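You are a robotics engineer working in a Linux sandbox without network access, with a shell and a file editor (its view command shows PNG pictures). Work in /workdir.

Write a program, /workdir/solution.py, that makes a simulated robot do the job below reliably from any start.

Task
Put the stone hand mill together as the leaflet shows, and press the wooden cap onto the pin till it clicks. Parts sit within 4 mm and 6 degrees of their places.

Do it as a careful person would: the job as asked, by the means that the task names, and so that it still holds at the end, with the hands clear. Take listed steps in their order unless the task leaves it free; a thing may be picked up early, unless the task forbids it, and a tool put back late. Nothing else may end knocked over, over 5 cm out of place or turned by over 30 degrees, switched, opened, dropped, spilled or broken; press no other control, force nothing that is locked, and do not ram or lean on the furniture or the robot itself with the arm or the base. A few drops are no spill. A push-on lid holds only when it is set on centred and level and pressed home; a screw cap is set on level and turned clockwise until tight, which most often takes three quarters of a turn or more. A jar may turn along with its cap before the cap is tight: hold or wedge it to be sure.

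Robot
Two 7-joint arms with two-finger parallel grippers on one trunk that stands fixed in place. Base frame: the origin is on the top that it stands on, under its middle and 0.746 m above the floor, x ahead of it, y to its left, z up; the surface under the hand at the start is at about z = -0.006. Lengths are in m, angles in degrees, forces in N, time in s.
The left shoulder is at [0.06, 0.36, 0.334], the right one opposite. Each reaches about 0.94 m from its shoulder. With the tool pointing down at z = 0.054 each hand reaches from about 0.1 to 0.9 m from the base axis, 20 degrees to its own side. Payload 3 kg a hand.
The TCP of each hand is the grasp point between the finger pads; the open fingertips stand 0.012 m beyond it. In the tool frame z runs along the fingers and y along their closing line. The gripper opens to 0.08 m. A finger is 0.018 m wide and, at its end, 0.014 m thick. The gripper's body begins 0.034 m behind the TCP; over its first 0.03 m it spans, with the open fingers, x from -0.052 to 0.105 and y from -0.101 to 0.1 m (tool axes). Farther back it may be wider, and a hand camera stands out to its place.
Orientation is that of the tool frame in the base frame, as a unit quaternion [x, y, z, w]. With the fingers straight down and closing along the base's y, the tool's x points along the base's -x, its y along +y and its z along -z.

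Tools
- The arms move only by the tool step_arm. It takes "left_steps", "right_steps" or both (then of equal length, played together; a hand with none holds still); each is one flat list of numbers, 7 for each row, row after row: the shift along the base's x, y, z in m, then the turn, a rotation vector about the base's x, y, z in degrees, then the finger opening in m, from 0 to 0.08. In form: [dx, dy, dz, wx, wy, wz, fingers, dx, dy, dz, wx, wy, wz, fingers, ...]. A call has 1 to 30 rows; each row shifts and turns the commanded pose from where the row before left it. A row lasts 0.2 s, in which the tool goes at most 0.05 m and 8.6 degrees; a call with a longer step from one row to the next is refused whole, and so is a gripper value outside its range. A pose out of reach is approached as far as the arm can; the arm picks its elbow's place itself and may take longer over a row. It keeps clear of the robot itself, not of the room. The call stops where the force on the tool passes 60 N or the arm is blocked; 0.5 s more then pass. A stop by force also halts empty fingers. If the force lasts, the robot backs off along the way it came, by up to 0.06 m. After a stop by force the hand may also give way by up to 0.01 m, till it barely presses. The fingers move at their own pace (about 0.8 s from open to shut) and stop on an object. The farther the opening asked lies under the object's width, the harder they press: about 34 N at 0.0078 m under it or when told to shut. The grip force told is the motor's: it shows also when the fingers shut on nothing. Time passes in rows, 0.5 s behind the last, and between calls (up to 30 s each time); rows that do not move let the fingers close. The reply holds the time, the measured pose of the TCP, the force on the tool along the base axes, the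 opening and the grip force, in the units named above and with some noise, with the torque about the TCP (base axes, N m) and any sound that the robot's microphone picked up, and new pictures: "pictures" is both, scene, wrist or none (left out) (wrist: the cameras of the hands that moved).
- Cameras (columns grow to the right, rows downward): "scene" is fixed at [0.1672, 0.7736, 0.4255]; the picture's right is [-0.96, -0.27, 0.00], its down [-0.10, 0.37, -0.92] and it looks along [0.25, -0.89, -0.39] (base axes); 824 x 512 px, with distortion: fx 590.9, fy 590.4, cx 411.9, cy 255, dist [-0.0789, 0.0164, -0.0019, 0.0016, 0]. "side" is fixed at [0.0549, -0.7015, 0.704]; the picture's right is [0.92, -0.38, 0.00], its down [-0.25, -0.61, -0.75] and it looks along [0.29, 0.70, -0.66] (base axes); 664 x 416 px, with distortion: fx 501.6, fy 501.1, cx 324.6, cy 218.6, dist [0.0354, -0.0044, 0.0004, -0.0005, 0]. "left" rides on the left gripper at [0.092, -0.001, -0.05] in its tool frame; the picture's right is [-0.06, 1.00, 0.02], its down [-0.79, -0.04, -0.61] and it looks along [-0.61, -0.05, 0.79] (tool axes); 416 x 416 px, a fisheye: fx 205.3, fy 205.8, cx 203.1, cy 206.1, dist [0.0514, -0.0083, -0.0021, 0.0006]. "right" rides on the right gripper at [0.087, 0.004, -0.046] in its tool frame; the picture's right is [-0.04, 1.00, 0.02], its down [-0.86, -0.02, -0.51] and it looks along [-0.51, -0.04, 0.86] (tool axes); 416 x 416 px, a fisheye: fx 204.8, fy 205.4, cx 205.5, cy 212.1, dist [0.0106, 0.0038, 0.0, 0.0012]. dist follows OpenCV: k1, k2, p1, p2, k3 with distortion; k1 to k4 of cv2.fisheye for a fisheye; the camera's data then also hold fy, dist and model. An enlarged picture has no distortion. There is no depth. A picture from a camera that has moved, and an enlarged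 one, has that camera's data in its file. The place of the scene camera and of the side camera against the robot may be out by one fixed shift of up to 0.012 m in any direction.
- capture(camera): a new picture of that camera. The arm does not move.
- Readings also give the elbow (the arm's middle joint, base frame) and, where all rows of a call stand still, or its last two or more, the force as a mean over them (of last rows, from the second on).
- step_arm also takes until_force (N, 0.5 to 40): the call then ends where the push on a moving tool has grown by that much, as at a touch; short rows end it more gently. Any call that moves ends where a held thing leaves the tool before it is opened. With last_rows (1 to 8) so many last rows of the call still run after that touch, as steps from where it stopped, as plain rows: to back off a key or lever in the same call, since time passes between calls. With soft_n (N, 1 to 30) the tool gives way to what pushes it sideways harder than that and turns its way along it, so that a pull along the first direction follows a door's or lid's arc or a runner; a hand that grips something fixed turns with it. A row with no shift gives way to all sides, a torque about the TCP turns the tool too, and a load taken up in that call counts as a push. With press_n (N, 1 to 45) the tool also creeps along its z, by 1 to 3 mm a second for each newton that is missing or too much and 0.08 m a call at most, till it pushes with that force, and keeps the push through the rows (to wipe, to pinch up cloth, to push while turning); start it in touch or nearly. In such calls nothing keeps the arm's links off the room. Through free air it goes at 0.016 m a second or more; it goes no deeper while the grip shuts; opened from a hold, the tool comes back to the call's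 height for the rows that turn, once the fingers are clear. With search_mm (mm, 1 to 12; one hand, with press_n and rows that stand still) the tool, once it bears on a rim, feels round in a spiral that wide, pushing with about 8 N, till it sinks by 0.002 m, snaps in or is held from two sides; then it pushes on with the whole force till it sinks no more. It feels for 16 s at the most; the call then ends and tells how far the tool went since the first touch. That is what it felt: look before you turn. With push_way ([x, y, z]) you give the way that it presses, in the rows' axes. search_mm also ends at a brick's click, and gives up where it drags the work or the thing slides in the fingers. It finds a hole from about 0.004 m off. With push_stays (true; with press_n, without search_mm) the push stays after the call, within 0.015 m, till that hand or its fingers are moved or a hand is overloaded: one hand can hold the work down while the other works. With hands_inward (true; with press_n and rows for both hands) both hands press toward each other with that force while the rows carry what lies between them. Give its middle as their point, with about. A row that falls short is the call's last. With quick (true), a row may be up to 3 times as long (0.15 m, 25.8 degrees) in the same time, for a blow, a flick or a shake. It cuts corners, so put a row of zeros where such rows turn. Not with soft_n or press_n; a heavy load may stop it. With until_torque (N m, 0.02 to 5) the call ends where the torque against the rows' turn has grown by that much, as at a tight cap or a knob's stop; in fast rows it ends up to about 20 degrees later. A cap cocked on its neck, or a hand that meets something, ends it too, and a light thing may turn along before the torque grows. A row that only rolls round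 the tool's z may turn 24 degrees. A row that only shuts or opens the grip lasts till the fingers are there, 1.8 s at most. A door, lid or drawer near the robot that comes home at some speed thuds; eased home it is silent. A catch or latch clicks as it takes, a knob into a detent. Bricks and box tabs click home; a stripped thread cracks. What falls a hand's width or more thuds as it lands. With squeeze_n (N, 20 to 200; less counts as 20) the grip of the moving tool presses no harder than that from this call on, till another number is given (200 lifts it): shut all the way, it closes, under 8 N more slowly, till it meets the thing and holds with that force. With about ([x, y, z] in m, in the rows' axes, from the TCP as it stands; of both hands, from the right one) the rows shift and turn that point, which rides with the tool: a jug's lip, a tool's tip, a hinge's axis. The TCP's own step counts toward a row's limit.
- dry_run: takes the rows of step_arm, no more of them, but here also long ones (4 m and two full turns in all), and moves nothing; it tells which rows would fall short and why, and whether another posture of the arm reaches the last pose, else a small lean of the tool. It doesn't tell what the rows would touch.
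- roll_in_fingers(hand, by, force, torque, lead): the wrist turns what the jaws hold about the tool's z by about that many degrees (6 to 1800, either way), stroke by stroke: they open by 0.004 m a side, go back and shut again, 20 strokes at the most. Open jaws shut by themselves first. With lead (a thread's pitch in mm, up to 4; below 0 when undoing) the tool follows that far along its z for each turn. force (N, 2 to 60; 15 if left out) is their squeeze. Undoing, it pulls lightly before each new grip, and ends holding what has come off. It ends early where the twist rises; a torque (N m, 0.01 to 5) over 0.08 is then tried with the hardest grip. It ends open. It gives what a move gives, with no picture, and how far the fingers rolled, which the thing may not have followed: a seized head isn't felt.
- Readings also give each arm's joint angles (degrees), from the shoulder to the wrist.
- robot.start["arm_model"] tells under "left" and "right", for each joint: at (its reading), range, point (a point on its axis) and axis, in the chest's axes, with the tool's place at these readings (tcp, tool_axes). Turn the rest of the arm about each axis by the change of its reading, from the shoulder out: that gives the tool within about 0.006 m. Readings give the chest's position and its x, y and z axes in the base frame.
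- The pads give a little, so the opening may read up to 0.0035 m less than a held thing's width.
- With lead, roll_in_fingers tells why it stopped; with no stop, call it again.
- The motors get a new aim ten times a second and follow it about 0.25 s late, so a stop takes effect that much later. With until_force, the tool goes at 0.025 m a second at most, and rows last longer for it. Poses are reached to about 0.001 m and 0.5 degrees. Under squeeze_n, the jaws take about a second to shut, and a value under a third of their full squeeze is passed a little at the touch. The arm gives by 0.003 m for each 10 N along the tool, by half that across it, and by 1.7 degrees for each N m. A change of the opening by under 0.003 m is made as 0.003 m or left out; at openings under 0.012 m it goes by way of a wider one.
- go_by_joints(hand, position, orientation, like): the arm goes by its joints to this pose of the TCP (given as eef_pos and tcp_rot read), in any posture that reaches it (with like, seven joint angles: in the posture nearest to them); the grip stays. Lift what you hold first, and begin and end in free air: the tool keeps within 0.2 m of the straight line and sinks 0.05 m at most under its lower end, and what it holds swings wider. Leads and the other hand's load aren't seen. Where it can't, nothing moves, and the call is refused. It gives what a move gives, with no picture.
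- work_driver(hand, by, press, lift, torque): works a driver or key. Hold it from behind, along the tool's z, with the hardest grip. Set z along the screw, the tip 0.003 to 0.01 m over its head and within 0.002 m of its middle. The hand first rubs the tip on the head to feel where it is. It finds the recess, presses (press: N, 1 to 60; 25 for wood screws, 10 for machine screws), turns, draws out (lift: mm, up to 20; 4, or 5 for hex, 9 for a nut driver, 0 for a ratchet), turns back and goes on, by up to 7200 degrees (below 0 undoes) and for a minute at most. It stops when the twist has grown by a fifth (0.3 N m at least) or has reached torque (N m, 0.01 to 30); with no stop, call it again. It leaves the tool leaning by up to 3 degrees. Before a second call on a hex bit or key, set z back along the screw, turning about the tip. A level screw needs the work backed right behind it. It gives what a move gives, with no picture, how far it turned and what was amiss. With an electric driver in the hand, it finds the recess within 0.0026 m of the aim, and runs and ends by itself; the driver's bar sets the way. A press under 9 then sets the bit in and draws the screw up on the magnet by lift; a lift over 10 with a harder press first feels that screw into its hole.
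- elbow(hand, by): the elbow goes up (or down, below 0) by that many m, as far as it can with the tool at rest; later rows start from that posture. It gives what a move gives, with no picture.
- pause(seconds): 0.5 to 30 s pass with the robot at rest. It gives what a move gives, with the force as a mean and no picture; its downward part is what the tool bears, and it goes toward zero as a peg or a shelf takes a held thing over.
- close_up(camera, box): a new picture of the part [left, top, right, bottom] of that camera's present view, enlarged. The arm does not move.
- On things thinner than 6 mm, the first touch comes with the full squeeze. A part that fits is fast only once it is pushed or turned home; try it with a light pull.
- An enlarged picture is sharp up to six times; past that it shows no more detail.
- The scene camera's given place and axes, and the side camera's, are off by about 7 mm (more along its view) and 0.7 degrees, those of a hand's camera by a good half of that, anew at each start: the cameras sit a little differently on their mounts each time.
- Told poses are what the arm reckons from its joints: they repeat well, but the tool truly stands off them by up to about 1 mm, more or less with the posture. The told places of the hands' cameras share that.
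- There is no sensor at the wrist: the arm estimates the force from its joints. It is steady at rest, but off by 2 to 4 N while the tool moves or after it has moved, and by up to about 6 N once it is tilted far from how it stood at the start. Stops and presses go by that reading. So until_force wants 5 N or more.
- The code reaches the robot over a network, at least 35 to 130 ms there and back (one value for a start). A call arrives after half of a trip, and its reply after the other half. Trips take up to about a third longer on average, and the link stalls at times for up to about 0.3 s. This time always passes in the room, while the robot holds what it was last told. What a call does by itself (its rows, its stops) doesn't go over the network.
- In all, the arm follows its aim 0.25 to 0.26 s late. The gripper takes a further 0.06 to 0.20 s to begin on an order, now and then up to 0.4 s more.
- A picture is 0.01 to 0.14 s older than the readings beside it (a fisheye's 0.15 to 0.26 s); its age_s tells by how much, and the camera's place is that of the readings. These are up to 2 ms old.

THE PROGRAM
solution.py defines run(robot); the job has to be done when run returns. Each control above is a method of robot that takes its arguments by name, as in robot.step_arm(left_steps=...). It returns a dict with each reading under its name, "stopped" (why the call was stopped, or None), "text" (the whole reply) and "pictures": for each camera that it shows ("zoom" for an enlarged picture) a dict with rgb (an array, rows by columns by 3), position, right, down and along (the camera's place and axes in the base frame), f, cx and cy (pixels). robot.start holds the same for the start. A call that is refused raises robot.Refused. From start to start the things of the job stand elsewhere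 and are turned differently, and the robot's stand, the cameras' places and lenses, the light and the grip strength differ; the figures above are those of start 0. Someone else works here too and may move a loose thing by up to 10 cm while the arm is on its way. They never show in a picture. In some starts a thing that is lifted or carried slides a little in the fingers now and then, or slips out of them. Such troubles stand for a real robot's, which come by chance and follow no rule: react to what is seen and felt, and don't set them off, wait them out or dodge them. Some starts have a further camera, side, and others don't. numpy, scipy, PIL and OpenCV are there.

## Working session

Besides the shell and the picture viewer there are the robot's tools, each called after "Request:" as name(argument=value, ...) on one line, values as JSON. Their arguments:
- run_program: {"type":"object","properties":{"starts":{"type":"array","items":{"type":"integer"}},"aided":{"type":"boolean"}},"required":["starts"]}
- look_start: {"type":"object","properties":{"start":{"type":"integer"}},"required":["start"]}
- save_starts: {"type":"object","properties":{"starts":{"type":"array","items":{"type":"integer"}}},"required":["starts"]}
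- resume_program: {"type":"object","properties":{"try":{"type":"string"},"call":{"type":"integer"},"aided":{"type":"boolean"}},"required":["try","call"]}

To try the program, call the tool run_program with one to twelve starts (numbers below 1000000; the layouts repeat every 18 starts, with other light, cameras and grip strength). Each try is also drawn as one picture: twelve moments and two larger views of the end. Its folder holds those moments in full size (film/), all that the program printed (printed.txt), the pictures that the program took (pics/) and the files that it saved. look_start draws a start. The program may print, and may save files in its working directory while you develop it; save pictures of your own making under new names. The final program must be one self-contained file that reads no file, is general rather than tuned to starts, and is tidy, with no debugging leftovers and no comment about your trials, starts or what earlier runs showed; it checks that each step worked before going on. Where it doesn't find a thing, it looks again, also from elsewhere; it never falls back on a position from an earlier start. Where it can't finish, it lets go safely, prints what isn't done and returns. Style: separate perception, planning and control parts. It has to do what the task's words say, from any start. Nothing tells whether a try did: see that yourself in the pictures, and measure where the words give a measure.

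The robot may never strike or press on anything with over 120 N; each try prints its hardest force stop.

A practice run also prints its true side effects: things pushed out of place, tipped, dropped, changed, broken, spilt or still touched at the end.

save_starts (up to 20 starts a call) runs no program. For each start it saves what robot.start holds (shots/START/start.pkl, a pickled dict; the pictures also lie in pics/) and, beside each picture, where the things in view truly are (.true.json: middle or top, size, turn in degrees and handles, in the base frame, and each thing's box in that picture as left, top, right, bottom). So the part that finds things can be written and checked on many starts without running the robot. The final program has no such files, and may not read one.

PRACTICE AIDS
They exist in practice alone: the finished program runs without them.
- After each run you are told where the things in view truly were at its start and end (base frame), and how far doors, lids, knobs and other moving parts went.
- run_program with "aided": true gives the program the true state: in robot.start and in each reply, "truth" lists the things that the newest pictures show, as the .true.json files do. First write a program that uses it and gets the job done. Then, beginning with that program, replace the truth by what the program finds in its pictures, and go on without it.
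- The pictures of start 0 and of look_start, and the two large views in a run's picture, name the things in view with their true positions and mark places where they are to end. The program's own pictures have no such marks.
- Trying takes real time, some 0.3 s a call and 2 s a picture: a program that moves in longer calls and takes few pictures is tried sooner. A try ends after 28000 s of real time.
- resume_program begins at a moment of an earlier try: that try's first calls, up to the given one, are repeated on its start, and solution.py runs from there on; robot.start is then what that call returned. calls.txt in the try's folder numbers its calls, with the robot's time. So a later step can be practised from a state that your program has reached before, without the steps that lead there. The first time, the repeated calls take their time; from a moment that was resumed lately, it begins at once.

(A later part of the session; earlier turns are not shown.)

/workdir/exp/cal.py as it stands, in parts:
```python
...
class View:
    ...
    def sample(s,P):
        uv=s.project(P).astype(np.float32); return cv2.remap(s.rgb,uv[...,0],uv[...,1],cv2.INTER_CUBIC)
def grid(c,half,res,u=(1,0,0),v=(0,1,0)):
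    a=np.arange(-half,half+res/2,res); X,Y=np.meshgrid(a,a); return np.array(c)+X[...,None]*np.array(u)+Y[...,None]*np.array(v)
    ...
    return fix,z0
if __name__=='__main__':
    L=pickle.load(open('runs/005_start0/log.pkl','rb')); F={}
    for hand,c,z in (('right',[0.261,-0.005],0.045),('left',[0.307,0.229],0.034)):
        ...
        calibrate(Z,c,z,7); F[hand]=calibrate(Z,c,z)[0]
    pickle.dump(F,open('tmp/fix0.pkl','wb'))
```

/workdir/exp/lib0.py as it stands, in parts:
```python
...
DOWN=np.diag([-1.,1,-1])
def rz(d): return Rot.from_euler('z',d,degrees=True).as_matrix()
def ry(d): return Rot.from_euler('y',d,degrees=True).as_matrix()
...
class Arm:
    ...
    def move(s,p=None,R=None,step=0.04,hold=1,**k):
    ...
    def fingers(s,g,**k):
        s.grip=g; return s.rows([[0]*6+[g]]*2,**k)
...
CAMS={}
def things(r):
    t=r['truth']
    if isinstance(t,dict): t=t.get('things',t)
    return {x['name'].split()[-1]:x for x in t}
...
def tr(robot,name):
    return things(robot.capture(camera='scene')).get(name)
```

View /workdir/tmp/m.png

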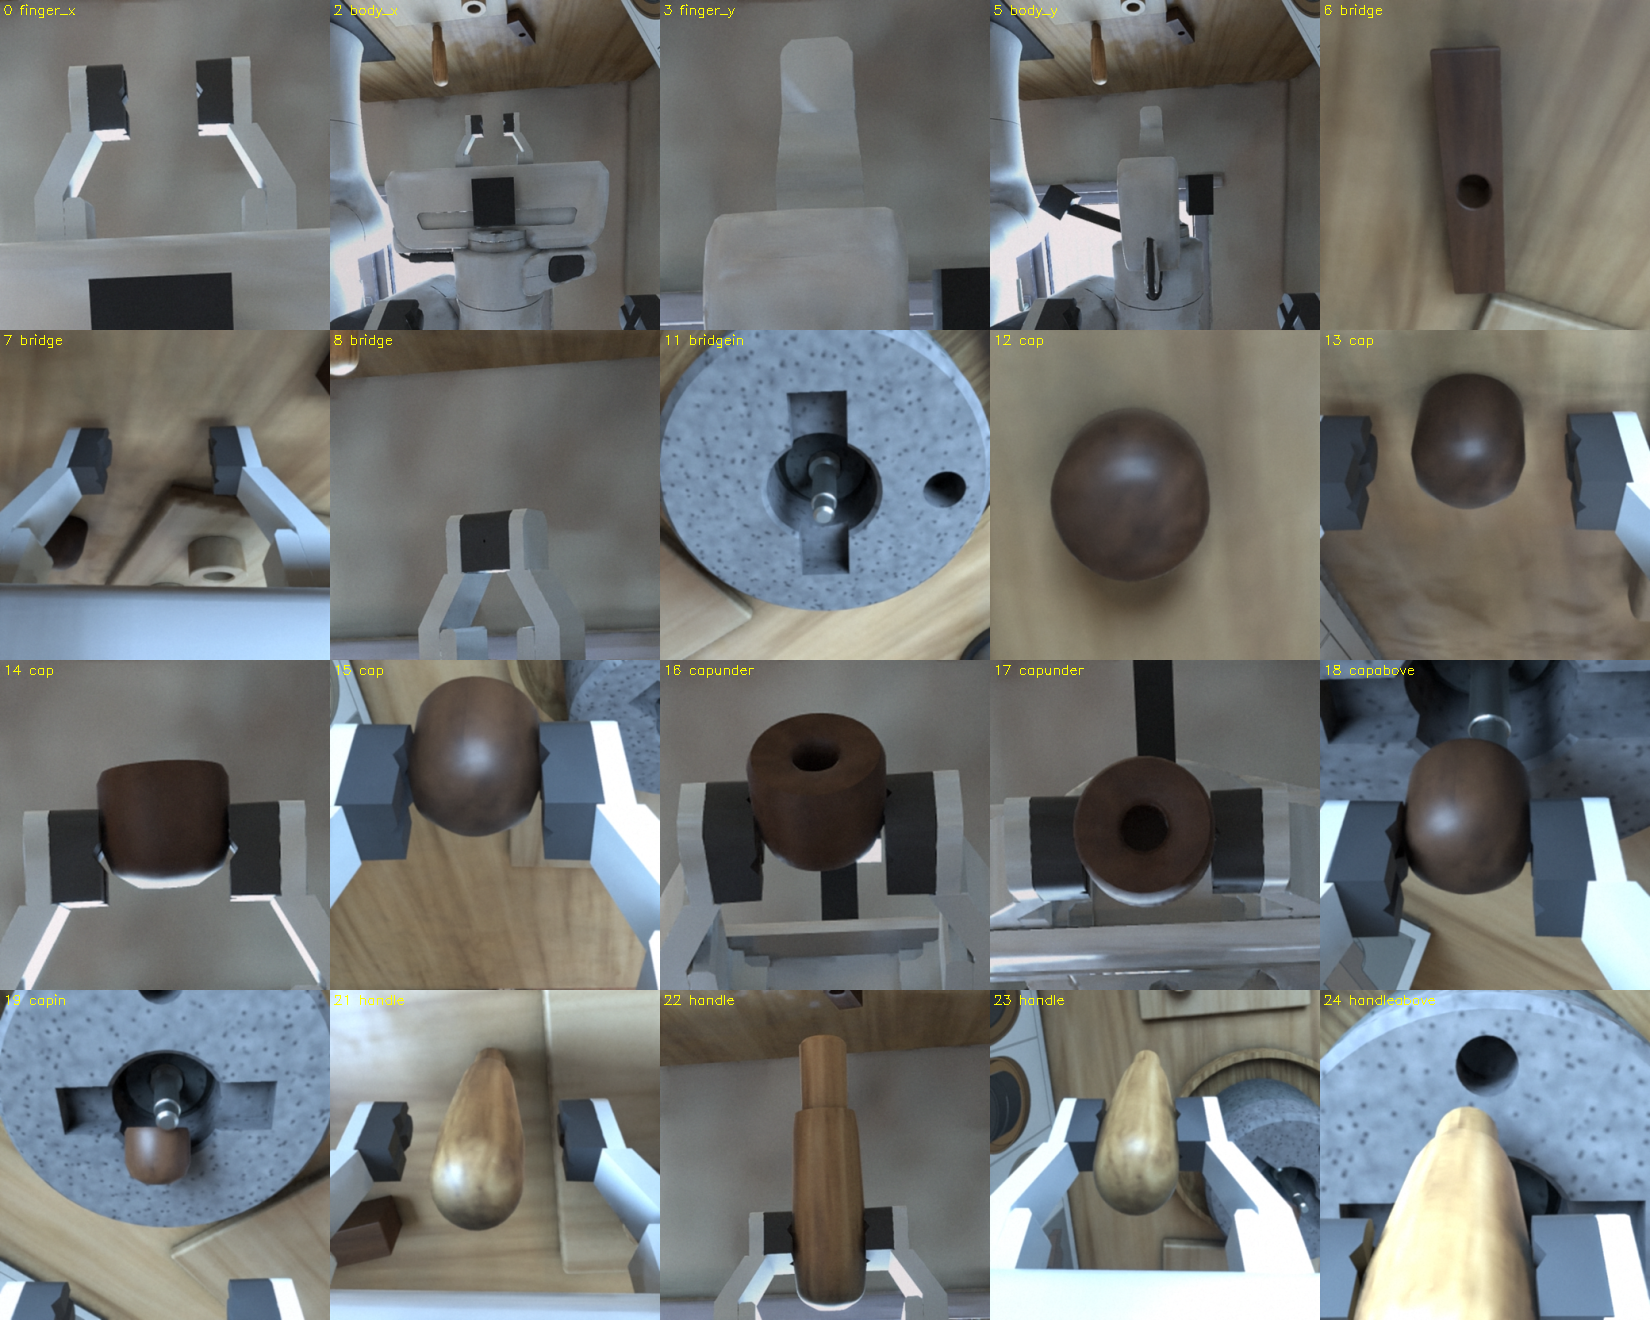

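```bash
cd /workdir; cat > exp/meas.py <<'EOF'
import sys; sys.path.insert(0,'exp'); sys.path.insert(0,'.')
from cal import *
F=pickle.load(open('tmp/fix0.pkl','rb'))
A=pickle.load(open('runs/005_start0/log.pkl','rb')); B=pickle.load(open('runs/006_start0/log.pkl','rb'))
def rect(z,c,half,u=(1,0,0),v=(0,1,0),N=800,gain=1.0,step=5):
    V=View(z,F[z['hand']]); res=2*half/N
    if u is None:
        d=np.array(c)-V.p; u=np.cross(d,v); u/=np.linalg.norm(u)
    im=np.clip(V.sample(grid(c,half,res,u,v))[:N,:N]*gain,0,255).astype(np.uint8).copy()
    ks=range(-int(half*1000/step)*step,int(half*1000)+1,step)
    for k in ks:
        x=int(round(N/2+k/1000/res)); cv2.putText(im,str(k),(x-8,12),0,0.35,(255,255,0)); cv2.putText(im,str(k),(0,x+4),0,0.35,(255,255,0))
        for j in ks:
            y=int(round(N/2+j/1000/res)); cv2.drawMarker(im,(x,y),(255,0,0),cv2.MARKER_CROSS,5)
    return im
def save(ims,cols=2): cv2.imwrite('tmp/m.png',np.vstack([np.hstack(ims[i:i+cols]) for i in range(0,len(ims),cols)])[...,::-1])
if __name__=='__main__':
    a=np.radians(143); u=(np.cos(a),np.sin(a),0); v=(-np.sin(a),np.cos(a),0)
    H=np.array([0.36,-0.15,0.2])
    save([rect(A[14],[0.307,0.229,0.0345],0.08,u,v,gain=1.5,step=10),rect(A[6],[0.261,-0.005,0.051],0.025,gain=1.5),
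      rect(B[22],H-[0,0,0.025],0.05,None,(0,0,-1),gain=1.5),rect(B[14],H,0.025,None,(0,0,-1),gain=2)])
EOF
python3 exp/meas.py
```

```text
(no output)
```

View /workdir/tmp/m.png

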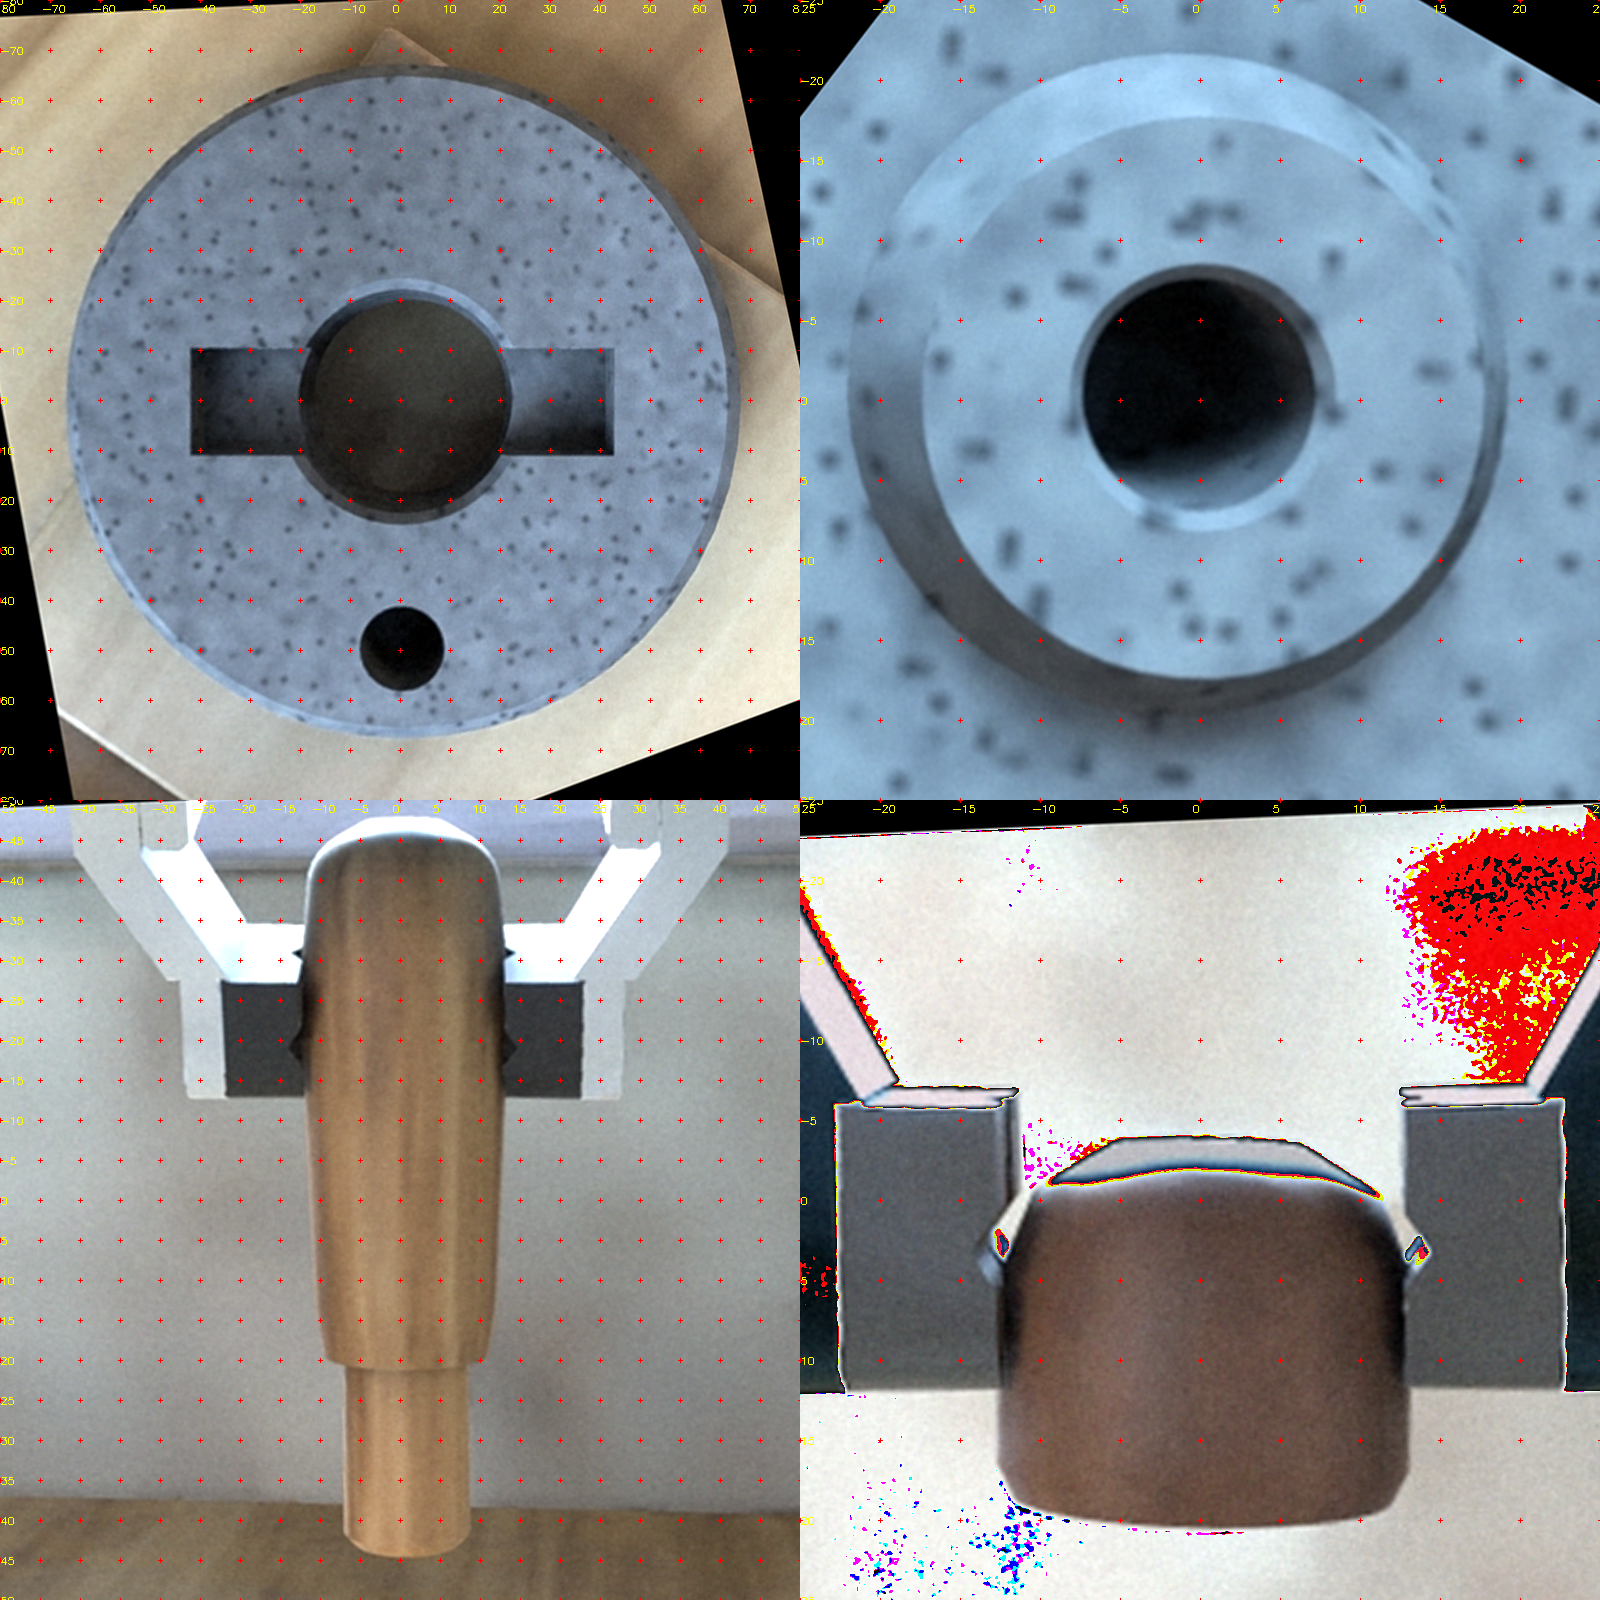

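```bash
cd /workdir; cat > exp/meas2.py <<'EOF'
from meas import *
H=np.array([0.36,-0.15,0.2]); a=np.radians(-65); u=(np.cos(a),np.sin(a),0); v=(-np.sin(a),np.cos(a),0)
print([(i,z['tag']) for i,z in enumerate(A)][9:13])
z=B[17]; R=z['tR']
Rr=Rot.from_euler('ZYX',[90.37,-84.78,-0.89],degrees=True).as_matrix()@np.diag([-1,1,-1.])
save([rect(A[11],A[11]['tp']-[0,0,0.015],0.036,None,(0,0,-1),gain=1.5,N=720),rect(B[6],[0.407,-0.369,0.012],0.045,u,v,gain=1.8,N=720),
  rect(B[0],H+[0,0,0.015],0.045,(1,0,0),(0,0,-1),gain=1.5,N=720),rect(B[17],H+Rr[:,2]*0.0185,0.018,Rr[:,0],Rr[:,1],gain=3.,N=720)])
EOF
python3 exp/meas2.py
```

```text
[(9, 'fing'), (10, 'pin'), (11, 'pinheld'), (12, 'cal')]
```

View /workdir/tmp/m.png

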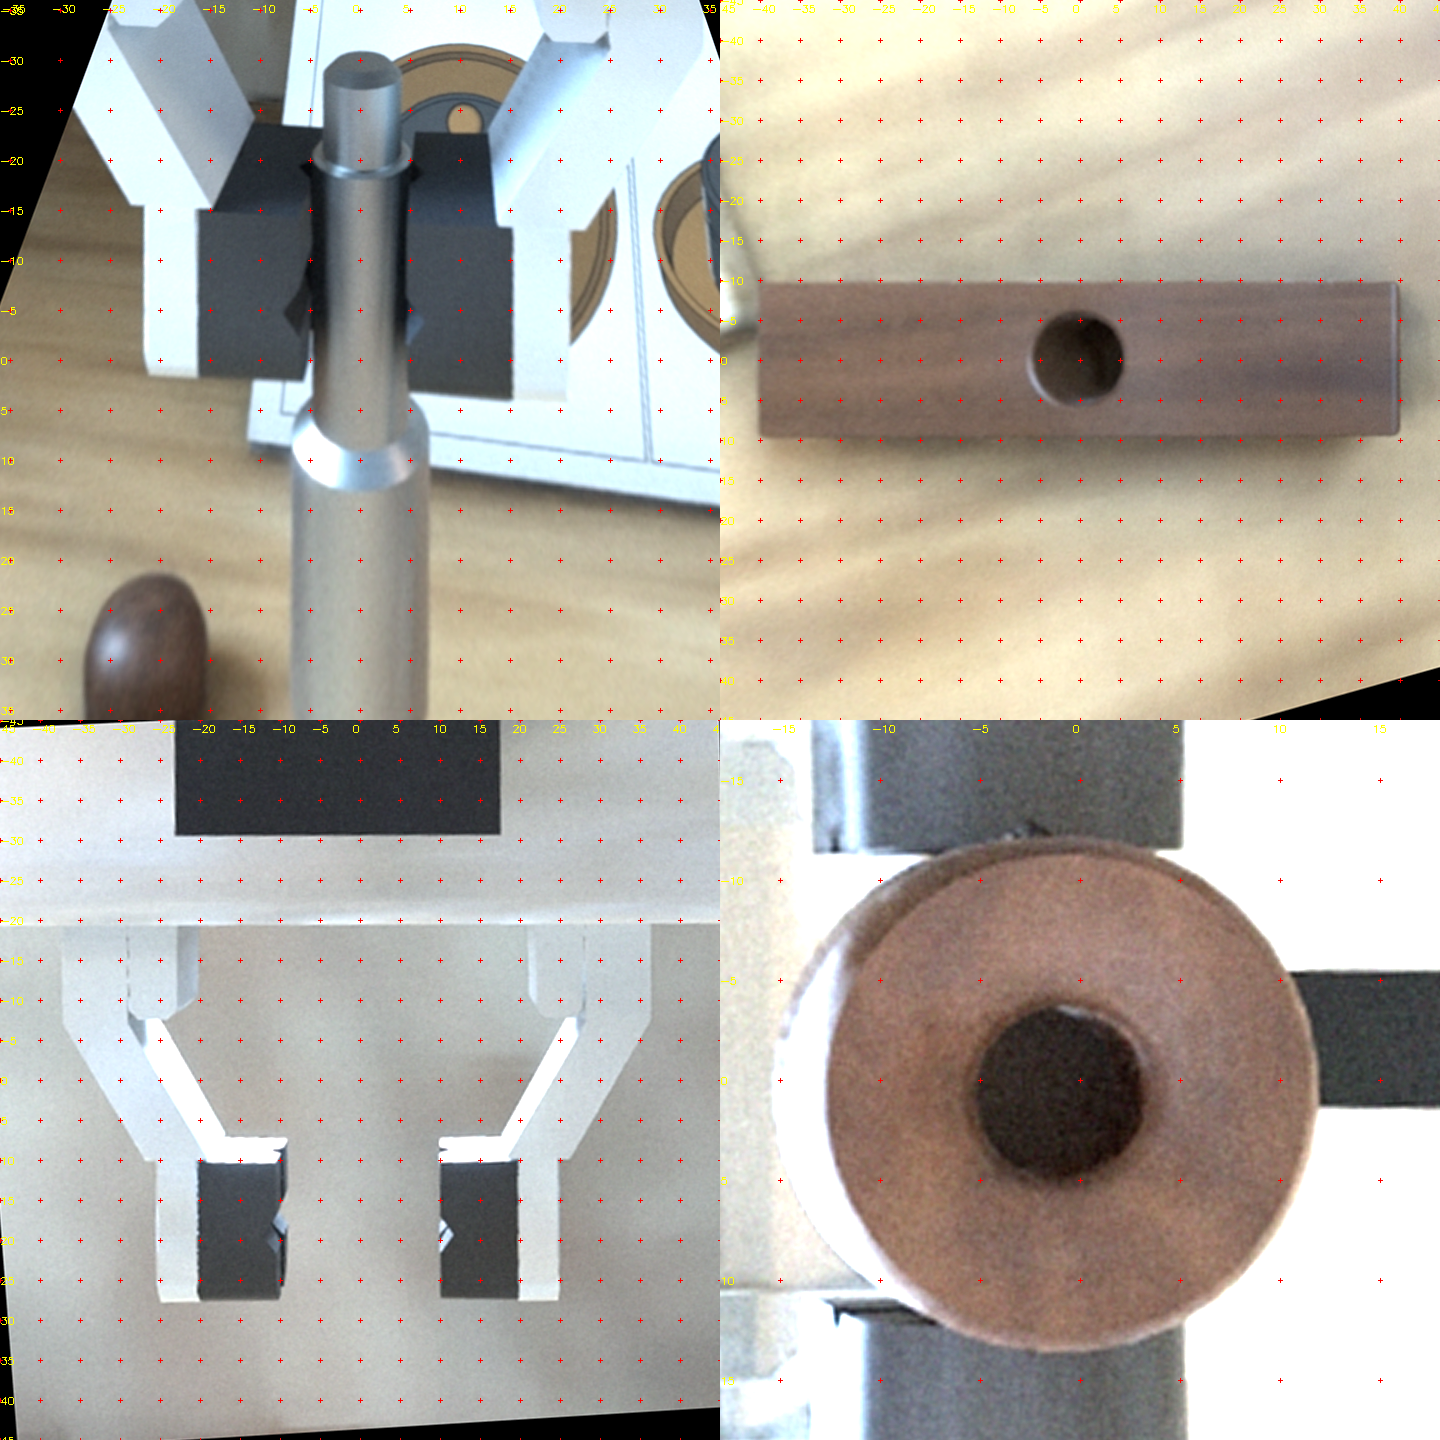

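```bash
cd /workdir; cat > exp/e4.py <<'EOF'
def run(robot):
    CAMS.update(robot.start['pictures'])
    T=things(robot.start)
    L=Arm(robot,'left')
    s=T['base']['size'][0]/0.206
    st=np.array(T['millstone']['centre']); st[2]=T['millstone']['foot_top_z'][1]; yaw=T['millstone']['yaw']
    L.move(L.p+[-0.1,0,0.03])
    a=max((yaw,yaw+180),key=lambda a:np.linalg.norm((st+rz(a)@[0.055,0,0])[:2]-[0.06,0.36]))
    d=rz(a)@[1,0,0]; g=(a-90+110)%180-110; rm=0.0552*s
    L.grip=0.038
    L.move(st+d*rm+[0,0,0.15],rz(g)@DOWN); L.move(st+d*rm+[0,0,0.016]); L.move(st+d*rm+[0,0,0.015],rz(g)@DOWN)
    L.move(st+d*rm+[0,0,-0.003],step=0.001,until_force=6); print('depth',round(st[2]-L.p[2]+0.012,4),'s',round(s,3),L.r['stopped'][:70])
    L.move(L.p+[0,0,0.0005])
    L.fingers(0); p0=L.p.copy()
    L.move(L.p+[0,0,0.03],step=0.005); print('lift',L.f,L.m,L.gap,L.gf,L.r['stopped'])
    def st_(): t=tr(robot,'millstone'); print(np.round(t['centre']-(L.p-p0)-T['millstone']['centre'],3),t['tilt'],end=' ')
    st_(); robot.pause(seconds=15); st_()
    L.move(L.p+[0.03,-0.03,0.06],step=0.02); L.move(p0+[0,0,0.02],step=0.02); st_()
    L.move(p0,step=0.002); L.fingers(0.038); L.move(L.p+[0,0,0.04])
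EOF
cat exp/lib0.py exp/e4.py > solution.py
```

```text
(no output)
```

Request:
run_program(starts=[2,9,20,27,15], aided=true)

```text
start 2: the program ran to its end; ended at 41 s after 17 calls; force stops 0; side effects: none; picture: runs/007_start2/film.png
truly, at the start (base frame, m): stone mill base middle [0.313, 0.055, 0.024], turned -93.0 degrees; steel pivot pin middle [0.342, -0.153, 0.038], turned 14.0 degrees; upper millstone middle [0.347, 0.384, 0.018], turned 26.0 degrees; wooden bridge middle [0.218, -0.122, 0.013], turned -3.0 degrees; wooden mill handle middle [0.295, -0.314, 0.042], turned 152.0 degrees; wooden pin cap middle [0.18, -0.175, 0.004], turned -154.0 degrees; hand mill leaflet middle [0.558, 0.044, 0.125], turned -97.0 degrees; square beech board middle [0.334, 0.328, -0.003], turned -87.0 degrees; beech socket board middle [0.304, -0.178, 0.005], turned -85.0 degrees
truly, at the end (base frame, m): stone mill base middle [0.313, 0.055, 0.024], turned -93.0 degrees; steel pivot pin middle [0.342, -0.153, 0.038], turned 14.0 degrees; upper millstone middle [0.358, 0.375, 0.018], turned 25.0 degrees; wooden bridge middle [0.218, -0.122, 0.013], turned -3.0 degrees; wooden mill handle middle [0.295, -0.314, 0.042], turned 152.0 degrees; wooden pin cap middle [0.18, -0.175, 0.004], turned -154.0 degrees; square beech board middle [0.334, 0.328, -0.003], turned -87.0 degrees; hand mill leaflet middle [0.558, 0.044, 0.125], turned -97.0 degrees; beech socket board middle [0.304, -0.178, 0.005], turned -85.0 degrees
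depth 0.011 s 1.097 stopped in row 18 (left hand): the force on the tool changed by as muc
lift [ -0.9   0.7 -11.1] [-0.14 -0.37  0.22] 0.0296 30.5 None
[ 0.004  0.002 -0.015] 12 [ 0.004  0.002 -0.015] 12 [ 0.01  -0.011 -0.02 ] 0

start 9: the program ran to its end; ended at 41 s after 17 calls; force stops 0; side effects: none; picture: runs/007_start9/film.png
truly, at the start (base frame, m): stone mill base middle [0.318, -0.003, 0.024], turned -79.0 degrees; steel pivot pin middle [0.367, -0.19, 0.039], turned 170.0 degrees; upper millstone middle [0.304, 0.253, 0.019], turned 149.0 degrees; wooden bridge middle [0.252, -0.366, 0.003], turned -167.0 degrees; wooden mill handle middle [0.394, -0.211, 0.053], turned -43.0 degrees; wooden pin cap middle [0.363, -0.377, 0.005], turned -162.0 degrees; hand mill leaflet middle [0.6, -0.007, 0.126], turned -91.0 degrees; beech socket board middle [0.315, -0.234, 0.006], turned -94.0 degrees; square beech board middle [0.282, 0.261, -0.002], turned -111.0 degrees
truly, at the end (base frame, m): stone mill base middle [0.318, -0.003, 0.024], turned -79.0 degrees; steel pivot pin middle [0.367, -0.19, 0.039], turned 170.0 degrees; upper millstone middle [0.304, 0.253, 0.019], turned 149.0 degrees; wooden bridge middle [0.252, -0.366, 0.003], turned -167.0 degrees; wooden mill handle middle [0.394, -0.211, 0.053], turned -43.0 degrees; wooden pin cap middle [0.363, -0.377, 0.005], turned -162.0 degrees; square beech board middle [0.282, 0.261, -0.002], turned -111.0 degrees; hand mill leaflet middle [0.6, -0.007, 0.126], turned -91.0 degrees; beech socket board middle [0.315, -0.234, 0.006], turned -94.0 degrees
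depth 0.0104 s 1.092 stopped in row 16 (left hand): the force on the tool changed by as muc
lift [  2.3  -1.5 -12. ] [-0.23 -0.5  -0.19] 0.0283 48.3 None
[-0.    -0.    -0.003] 2 [-0.    -0.    -0.003] 2 [ 0.     0.    -0.004] 3

start 20: the program ran to its end; ended at 39 s after 17 calls; force stops 0; side effects: none; picture: runs/007_start20/film.png
truly, at the start (base frame, m): stone mill base middle [0.313, 0.055, 0.024], turned -93.0 degrees; steel pivot pin middle [0.342, -0.153, 0.038], turned 14.0 degrees; upper millstone middle [0.347, 0.384, 0.018], turned 26.0 degrees; wooden bridge middle [0.218, -0.122, 0.013], turned -3.0 degrees; wooden mill handle middle [0.295, -0.314, 0.042], turned 152.0 degrees; wooden pin cap middle [0.18, -0.175, 0.004], turned -154.0 degrees; hand mill leaflet middle [0.558, 0.044, 0.125], turned -97.0 degrees; beech socket board middle [0.304, -0.178, 0.005], turned -85.0 degrees; square beech board middle [0.334, 0.328, -0.003], turned -87.0 degrees
truly, at the end (base frame, m): stone mill base middle [0.313, 0.055, 0.024], turned -93.0 degrees; steel pivot pin middle [0.342, -0.153, 0.038], turned 14.0 degrees; upper millstone middle [0.349, 0.384, 0.018], turned 26.0 degrees; wooden bridge middle [0.218, -0.122, 0.013], turned -3.0 degrees; wooden mill handle middle [0.295, -0.314, 0.042], turned 152.0 degrees; wooden pin cap middle [0.18, -0.175, 0.004], turned -154.0 degrees; square beech board middle [0.334, 0.328, -0.003], turned -87.0 degrees; hand mill leaflet middle [0.558, 0.044, 0.125], turned -97.0 degrees; beech socket board middle [0.304, -0.178, 0.005], turned -85.0 degrees
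depth 0.0111 s 1.097 stopped in row 17 (left hand): the force on the tool changed by as muc
lift [  0.5  -0.4 -13.8] [ 0.39 -0.6   0.06] 0.0283 33.9 None
[ 0.001 -0.    -0.001] 1 [ 0.001 -0.    -0.001] 1 [ 0.001  0.    -0.001] 1

start 27: the program ran to its end; ended at 43 s after 17 calls; force stops 0; side effects: none; picture: runs/007_start27/film.png
truly, at the start (base frame, m): stone mill base middle [0.318, -0.003, 0.024], turned -79.0 degrees; steel pivot pin middle [0.367, -0.19, 0.039], turned 170.0 degrees; upper millstone middle [0.304, 0.253, 0.019], turned 149.0 degrees; wooden bridge middle [0.252, -0.366, 0.003], turned -167.0 degrees; wooden mill handle middle [0.393, -0.211, 0.053], turned -43.0 degrees; wooden pin cap middle [0.363, -0.377, 0.005], turned -162.0 degrees; hand mill leaflet middle [0.6, -0.007, 0.126], turned -91.0 degrees; square beech board middle [0.282, 0.261, -0.002], turned -111.0 degrees; beech socket board middle [0.315, -0.234, 0.006], turned -94.0 degrees
truly, at the end (base frame, m): stone mill base middle [0.318, -0.003, 0.024], turned -79.0 degrees; steel pivot pin middle [0.367, -0.19, 0.039], turned 170.0 degrees; upper millstone middle [0.305, 0.253, 0.019], turned 149.0 degrees; wooden bridge middle [0.252, -0.366, 0.003], turned -167.0 degrees; wooden mill handle middle [0.393, -0.211, 0.053], turned -43.0 degrees; wooden pin cap middle [0.363, -0.377, 0.005], turned -162.0 degrees; square beech board middle [0.282, 0.261, -0.002], turned -111.0 degrees; hand mill leaflet middle [0.6, -0.007, 0.126], turned -91.0 degrees; beech socket board middle [0.315, -0.234, 0.006], turned -94.0 degrees
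depth 0.0105 s 1.092 stopped in row 18 (left hand): the force on the tool changed by as muc
lift [  0.3  -0.9 -11.8] [-0.25 -0.5  -0.05] 0.0281 42.2 None
[-0.  0. -0.] 0 [-0.  0. -0.] 1 [ 0. -0. -0.] 0

start 15: the program ran to its end; ended at 41 s after 17 calls; force stops 0; side effects: none; picture: runs/007_start15/film.png
truly, at the start (base frame, m): stone mill base middle [0.318, 0.037, 0.019], turned -92.0 degrees; steel pivot pin middle [0.336, -0.158, 0.032], turned -104.0 degrees; upper millstone middle [0.305, 0.274, 0.016], turned 29.0 degrees; wooden bridge middle [0.22, -0.158, 0.01], turned -71.0 degrees; wooden mill handle middle [0.247, -0.315, 0.035], turned -165.0 degrees; wooden pin cap middle [0.295, -0.125, 0.012], turned -145.0 degrees; hand mill leaflet middle [0.585, -0.014, 0.125], turned -84.0 degrees; beech socket board middle [0.308, -0.184, 0.004], turned -74.0 degrees; square beech board middle [0.329, 0.248, -0.003], turned -82.0 degrees
truly, at the end (base frame, m): stone mill base middle [0.318, 0.037, 0.019], turned -92.0 degrees; steel pivot pin middle [0.336, -0.158, 0.032], turned -104.0 degrees; upper millstone middle [0.304, 0.273, 0.016], turned 29.0 degrees; wooden bridge middle [0.22, -0.158, 0.01], turned -71.0 degrees; wooden mill handle middle [0.247, -0.315, 0.035], turned -165.0 degrees; wooden pin cap middle [0.295, -0.125, 0.012], turned -145.0 degrees; square beech board middle [0.329, 0.248, -0.003], turned -81.0 degrees; hand mill leaflet middle [0.585, -0.014, 0.125], turned -84.0 degrees; beech socket board middle [0.308, -0.184, 0.004], turned -74.0 degrees
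depth 0.0087 s 0.947 stopped in row 14 (left hand): the force on the tool changed by as muc
lift [-1.2 -1.1 -9.5] [ 0.48 -0.45 -0.12] 0.0245 29.2 None
[-0.    -0.    -0.001] 1 [-0.    -0.    -0.001] 1 [ 0.    -0.001 -0.001] 1
```

```bash
cd /workdir; cat > exp/e5.py <<'EOF'
def run(robot):
    CAMS.update(robot.start['pictures'])
    T=things(robot.start)
    L=Arm(robot,'left'); R=Arm(robot,'right')
    s=T['base']['size'][0]/0.206
    L.move([0.4,0.4,0.33]); R.move([0.35,-0.2,0.33])
    base=np.array(T['base']['centre']); base[2]=T['base']['foot_top_z'][1]
    R.grip=0.04
    for i in range(2):
        t=things(robot.capture(camera='right'))['pin']; pin=np.array(t['centre']); top=t['foot_top_z'][1]
        R.move([pin[0],pin[1],top+0.03],DOWN)
    R.move([pin[0],pin[1],top-0.012],step=0.02); R.fingers(0)
    R.move(R.p+[0,0,0.10],step=0.02); R.move(base+[0,0,0.062*s]); R.move(base+[0,0,0.058*s])
    R.move(base+[0,0,0.01],step=0.0016,until_force=8); print(tr(robot,'pin'))
    R.fingers(0.04); R.move(R.p+[0,0,0.08]); R.move([0.35,-0.3,0.3])
    def rep(tag):
        t=things(robot.capture(camera='scene')); print(' ',tag,*[(n,t[n]['centre'],t[n]['tilt']) for n in ('base','millstone','pin') if n in t],L.f,L.gap); return t
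    t=rep('start')
    for pitch,dz in ((0,0.002),(35,0.002),(0,-0.001)):
        st=np.array(t['millstone']['centre']); st[2]=t['millstone']['foot_top_z'][1]; yaw=t['millstone']['yaw']
        base=np.array(t['base']['centre']); base[2]=t['base']['foot_top_z'][1]
        a=max((yaw+90,yaw-90),key=lambda a:np.linalg.norm((st+rz(a)@[0.055,0,0])[:2]-[0.06,0.36]))
        d=rz(a)@[1,0,0]; g=(a-90+110)%180-110; rm=0.0443*s; Rg=rz(g)@ry(pitch)@DOWN
        off=d*rm+[0,0,dz]-Rg[:,2]*[1,1,0]*0.0035
        L.grip=0.06*s
        L.move(st+off+[0,0,0.1],Rg); L.move(st+off+[0,0,0.016],Rg)
        if st[2]>0.05: L.fingers(0.0473*s+0.004); L.move(st+off+d*0.001,step=0.001,until_force=10)
        else: L.move(st+off,step=0.002,until_force=8)
        L.fingers(0); print('variant',pitch,dz); rep('closed')
        L.move([L.p[0],L.p[1],0.14],step=0.01)
        tgt=base+off+[0,0,0.0235*s]
        L.move([*(tgt+d*0.004)[:2],0.14],Rg,step=0.02); L.move(tgt+d*0.004+[0,0,0.008],Rg,step=0.005); rep('above')
        L.move(tgt+d*0.0008,step=0.001); rep('set')
        L.grip=L.gap+0.0035; L.move(L.p+d*0.001,hold=3); rep('open')
        L.move(L.p+[0,0,0.06],step=0.005); t=rep('up')
EOF
cat exp/lib0.py exp/e5.py > solution.py; python3 -c "
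from PIL import Image
im=Image.open('runs/006_start0/film.png'); print(im.size); im.thumbnail((1300,1300)); im.save('tmp/m.png')"
```

```text
(1280, 1000)
```

Request:
run_program(starts=[2,15], aided=true)

```text
start 2: the program ran to its end; ended at 109 s after 66 calls; force stops 2, the hardest at 81 N; side effects: none; picture: runs/008_start2/film.png
truly, at the start (base frame, m): stone mill base middle [0.313, 0.055, 0.024], turned -93.0 degrees; steel pivot pin middle [0.342, -0.153, 0.038], turned 14.0 degrees; upper millstone middle [0.347, 0.384, 0.018], turned 26.0 degrees; wooden bridge middle [0.218, -0.122, 0.013], turned -3.0 degrees; wooden mill handle middle [0.295, -0.314, 0.042], turned 152.0 degrees; wooden pin cap middle [0.18, -0.175, 0.004], turned -154.0 degrees; hand mill leaflet middle [0.558, 0.044, 0.125], turned -97.0 degrees; square beech board middle [0.334, 0.328, -0.003], turned -87.0 degrees; beech socket board middle [0.304, -0.178, 0.005], turned -85.0 degrees
truly, at the end (base frame, m): stone mill base middle [0.313, 0.054, 0.024], turned -93.0 degrees; steel pivot pin middle [0.314, 0.054, 0.064], turned 16.0 degrees; upper millstone middle [0.314, 0.054, 0.064], turned 27.0 degrees; wooden bridge middle [0.218, -0.122, 0.013], turned -3.0 degrees; wooden mill handle middle [0.295, -0.314, 0.042], turned 152.0 degrees; wooden pin cap middle [0.18, -0.175, 0.004], turned -154.0 degrees; hand mill leaflet middle [0.558, 0.044, 0.125], turned -97.0 degrees; beech socket board middle [0.304, -0.178, 0.005], turned -85.0 degrees; square beech board middle [0.334, 0.328, -0.003], turned -87.0 degrees
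{'name': 'steel pivot pin', 'centre': [0.314, 0.055, 0.064], 'size': [0.015, 0.015, 0.07], 'yaw': 14.0, 'tilt': 0, 'foot_top_z': [0.029, 0.1]}
  start ('base', [0.313, 0.055, 0.024], 0) ('millstone', [0.347, 0.384, 0.018], 0) ('pin', [0.313, 0.054, 0.064], 0) [-0.2  1.1 -0.3] 0.0801
variant 0 0.002
  closed ('base', [0.313, 0.055, 0.024], 0) ('millstone', [0.347, 0.384, 0.018], 0) ('pin', [0.313, 0.054, 0.064], 0) [-1.5  2.6  0.7] 0.0512
  above ('base', [0.313, 0.055, 0.024], 0) ('millstone', [0.315, 0.051, 0.072], 0) ('pin', [0.313, 0.054, 0.064], 0) [ -0.3   0.9 -13.2] 0.0512
  set ('base', [0.313, 0.055, 0.024], 0) ('millstone', [0.313, 0.053, 0.065], 0) ('pin', [0.313, 0.054, 0.064], 0) [ -1.5   1.2 -13.1] 0.0512
  open ('base', [0.313, 0.055, 0.024], 0) ('millstone', [0.314, 0.054, 0.064], 0) ('pin', [0.313, 0.055, 0.064], 2) [-1.1  1.8  0.1] 0.0551
  up ('base', [0.313, 0.055, 0.024], 0) ('millstone', [0.314, 0.054, 0.064], 0) ('pin', [0.314, 0.054, 0.064], 0) [-0.9  1.5 -0.3] 0.0551
variant 35 0.002
  closed ('base', [0.313, 0.055, 0.024], 0) ('millstone', [0.314, 0.054, 0.064], 0) ('pin', [0.313, 0.055, 0.064], 0) [ 1.4  5.4 -2.1] 0.0528
  above ('base', [0.313, 0.055, 0.024], 0) ('millstone', [0.314, 0.051, 0.071], 3) ('pin', [0.313, 0.055, 0.064], 0) [  1.    2.8 -13.8] 0.0525
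  set ('base', [0.313, 0.055, 0.024], 0) ('millstone', [0.313, 0.053, 0.066], 1) ('pin', [0.313, 0.055, 0.064], 0) [ 1.1  5.5 -5.7] 0.0525
  open ('base', [0.313, 0.055, 0.024], 0) ('millstone', [0.313, 0.054, 0.064], 0) ('pin', [0.313, 0.055, 0.064], 0) [ 2.   5.9 -1.3] 0.0562
  up ('base', [0.313, 0.055, 0.024], 0) ('millstone', [0.313, 0.054, 0.064], 0) ('pin', [0.314, 0.054, 0.064], 0) [ 1.3  0.1 -2.5] 0.0554
variant 0 -0.001
  closed ('base', [0.313, 0.055, 0.024], 0) ('millstone', [0.313, 0.054, 0.064], 0) ('pin', [0.313, 0.055, 0.064], 3) [-1.5  2.4  3.2] 0.0512
  above ('base', [0.313, 0.054, 0.024], 0) ('millstone', [0.315, 0.051, 0.072], 1) ('pin', [0.314, 0.054, 0.064], 0) [ -0.9  -0.2 -12.9] 0.0512
  set ('base', [0.313, 0.054, 0.024], 0) ('millstone', [0.314, 0.054, 0.065], 0) ('pin', [0.313, 0.055, 0.064], 2) [-0.8  1.6 -9.3] 0.0512
  open ('base', [0.313, 0.054, 0.024], 0) ('millstone', [0.314, 0.054, 0.064], 0) ('pin', [0.313, 0.056, 0.064], 3) [-1.7  0.1  0.2] 0.0541
  up ('base', [0.313, 0.054, 0.024], 0) ('millstone', [0.314, 0.054, 0.064], 0) ('pin', [0.314, 0.054, 0.064], 0) [-0.5  0.4 -2. ] 0.0541

start 15: the program ran to its end; ended at 95 s after 64 calls; force stops 3, the hardest at 99 N; side effects: none; picture: runs/008_start15/film.png
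truly, at the start (base frame, m): stone mill base middle [0.318, 0.037, 0.019], turned -92.0 degrees; steel pivot pin middle [0.336, -0.158, 0.032], turned -104.0 degrees; upper millstone middle [0.305, 0.274, 0.016], turned 29.0 degrees; wooden bridge middle [0.22, -0.158, 0.01], turned -71.0 degrees; wooden mill handle middle [0.247, -0.315, 0.035], turned -165.0 degrees; wooden pin cap middle [0.295, -0.125, 0.012], turned -145.0 degrees; hand mill leaflet middle [0.585, -0.014, 0.125], turned -84.0 degrees; beech socket board middle [0.308, -0.184, 0.004], turned -74.0 degrees; square beech board middle [0.329, 0.248, -0.003], turned -82.0 degrees
truly, at the end (base frame, m): stone mill base middle [0.317, 0.039, 0.019], turned -91.0 degrees; steel pivot pin middle [0.317, 0.039, 0.055], turned -104.0 degrees; upper millstone middle [0.317, 0.039, 0.055], turned 29.0 degrees; wooden bridge middle [0.22, -0.158, 0.01], turned -71.0 degrees; wooden mill handle middle [0.247, -0.315, 0.035], turned -165.0 degrees; wooden pin cap middle [0.295, -0.125, 0.012], turned -145.0 degrees; beech socket board middle [0.308, -0.184, 0.004], turned -74.0 degrees; hand mill leaflet middle [0.585, -0.014, 0.125], turned -84.0 degrees; square beech board middle [0.329, 0.248, -0.003], turned -82.0 degrees
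{'name': 'steel pivot pin', 'centre': [0.318, 0.037, 0.055], 'size': [0.013, 0.013, 0.061], 'yaw': -104.0, 'tilt': 0, 'foot_top_z': [0.024, 0.085]}
  start ('base', [0.318, 0.037, 0.019], 0) ('millstone', [0.305, 0.274, 0.016], 0) ('pin', [0.318, 0.037, 0.055], 0) [-0.4  1.2  0.3] 0.0799
variant 0 0.002
  closed ('base', [0.318, 0.037, 0.019], 0) ('millstone', [0.305, 0.274, 0.016], 0) ('pin', [0.318, 0.037, 0.055], 0) [ 0.7 -0.7  0. ] 0.045
  above ('base', [0.318, 0.037, 0.019], 0) ('millstone', [0.32, 0.034, 0.063], 0) ('pin', [0.318, 0.037, 0.055], 0) [ 0.1 -0.3 -8.7] 0.045
  set ('base', [0.318, 0.037, 0.019], 0) ('millstone', [0.318, 0.036, 0.056], 1) ('pin', [0.317, 0.038, 0.055], 4) [ 1.  -1.5 -8.7] 0.045
  open ('base', [0.317, 0.039, 0.019], 0) ('millstone', [0.317, 0.039, 0.055], 0) ('pin', [0.316, 0.04, 0.055], 4) [-1.2  3.4  2.5] 0.0497
  up ('base', [0.317, 0.039, 0.019], 0) ('millstone', [0.317, 0.038, 0.055], 0) ('pin', [0.317, 0.038, 0.055], 0) [ 0.6  0.3 -2.5] 0.049
variant 35 0.002
  closed ('base', [0.317, 0.039, 0.019], 0) ('millstone', [0.317, 0.038, 0.055], 0) ('pin', [0.317, 0.039, 0.055], 0) [0.6 0.4 0.9] 0.0
  above ('base', [0.317, 0.039, 0.019], 0) ('millstone', [0.317, 0.038, 0.055], 0) ('pin', [0.317, 0.039, 0.055], 0) [-4.9  2.7 20.4] 0.0
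  set ('base', [0.317, 0.039, 0.019], 0) ('millstone', [0.317, 0.039, 0.055], 0) ('pin', [0.317, 0.039, 0.055], 0) [-1.3 -0.5  5.5] 0.0
  open ('base', [0.317, 0.039, 0.019], 0) ('millstone', [0.317, 0.039, 0.055], 0) ('pin', [0.317, 0.039, 0.055], 0) [-1.4  0.1  5. ] 0.0043
  up ('base', [0.317, 0.039, 0.019], 0) ('millstone', [0.317, 0.039, 0.055], 0) ('pin', [0.317, 0.039, 0.055], 0) [-0.9  0.3  0.7] 0.0043
variant 0 -0.001
  closed ('base', [0.317, 0.039, 0.019], 0) ('millstone', [0.317, 0.039, 0.055], 0) ('pin', [0.317, 0.039, 0.055], 0) [-0.1 -0.7  1.4] 0.0
  above ('base', [0.317, 0.039, 0.019], 0) ('millstone', [0.318, 0.039, 0.055], 0) ('pin', [0.317, 0.039, 0.055], 0) [-3.4  4.5 21.1] 0.0
  set ('base', [0.317, 0.039, 0.019], 0) ('millstone', [0.317, 0.039, 0.055], 0) ('pin', [0.317, 0.039, 0.055], 0) [-2.3  2.1  6.1] 0.0
  open ('base', [0.317, 0.039, 0.019], 0) ('millstone', [0.317, 0.039, 0.055], 0) ('pin', [0.317, 0.039, 0.055], 0) [0.5 1.5 0.1] 0.004
  up ('base', [0.317, 0.039, 0.019], 0) ('millstone', [0.317, 0.039, 0.055], 0) ('pin', [0.317, 0.039, 0.055], 0) [ 0.3 -1.2  0.1] 0.004
```

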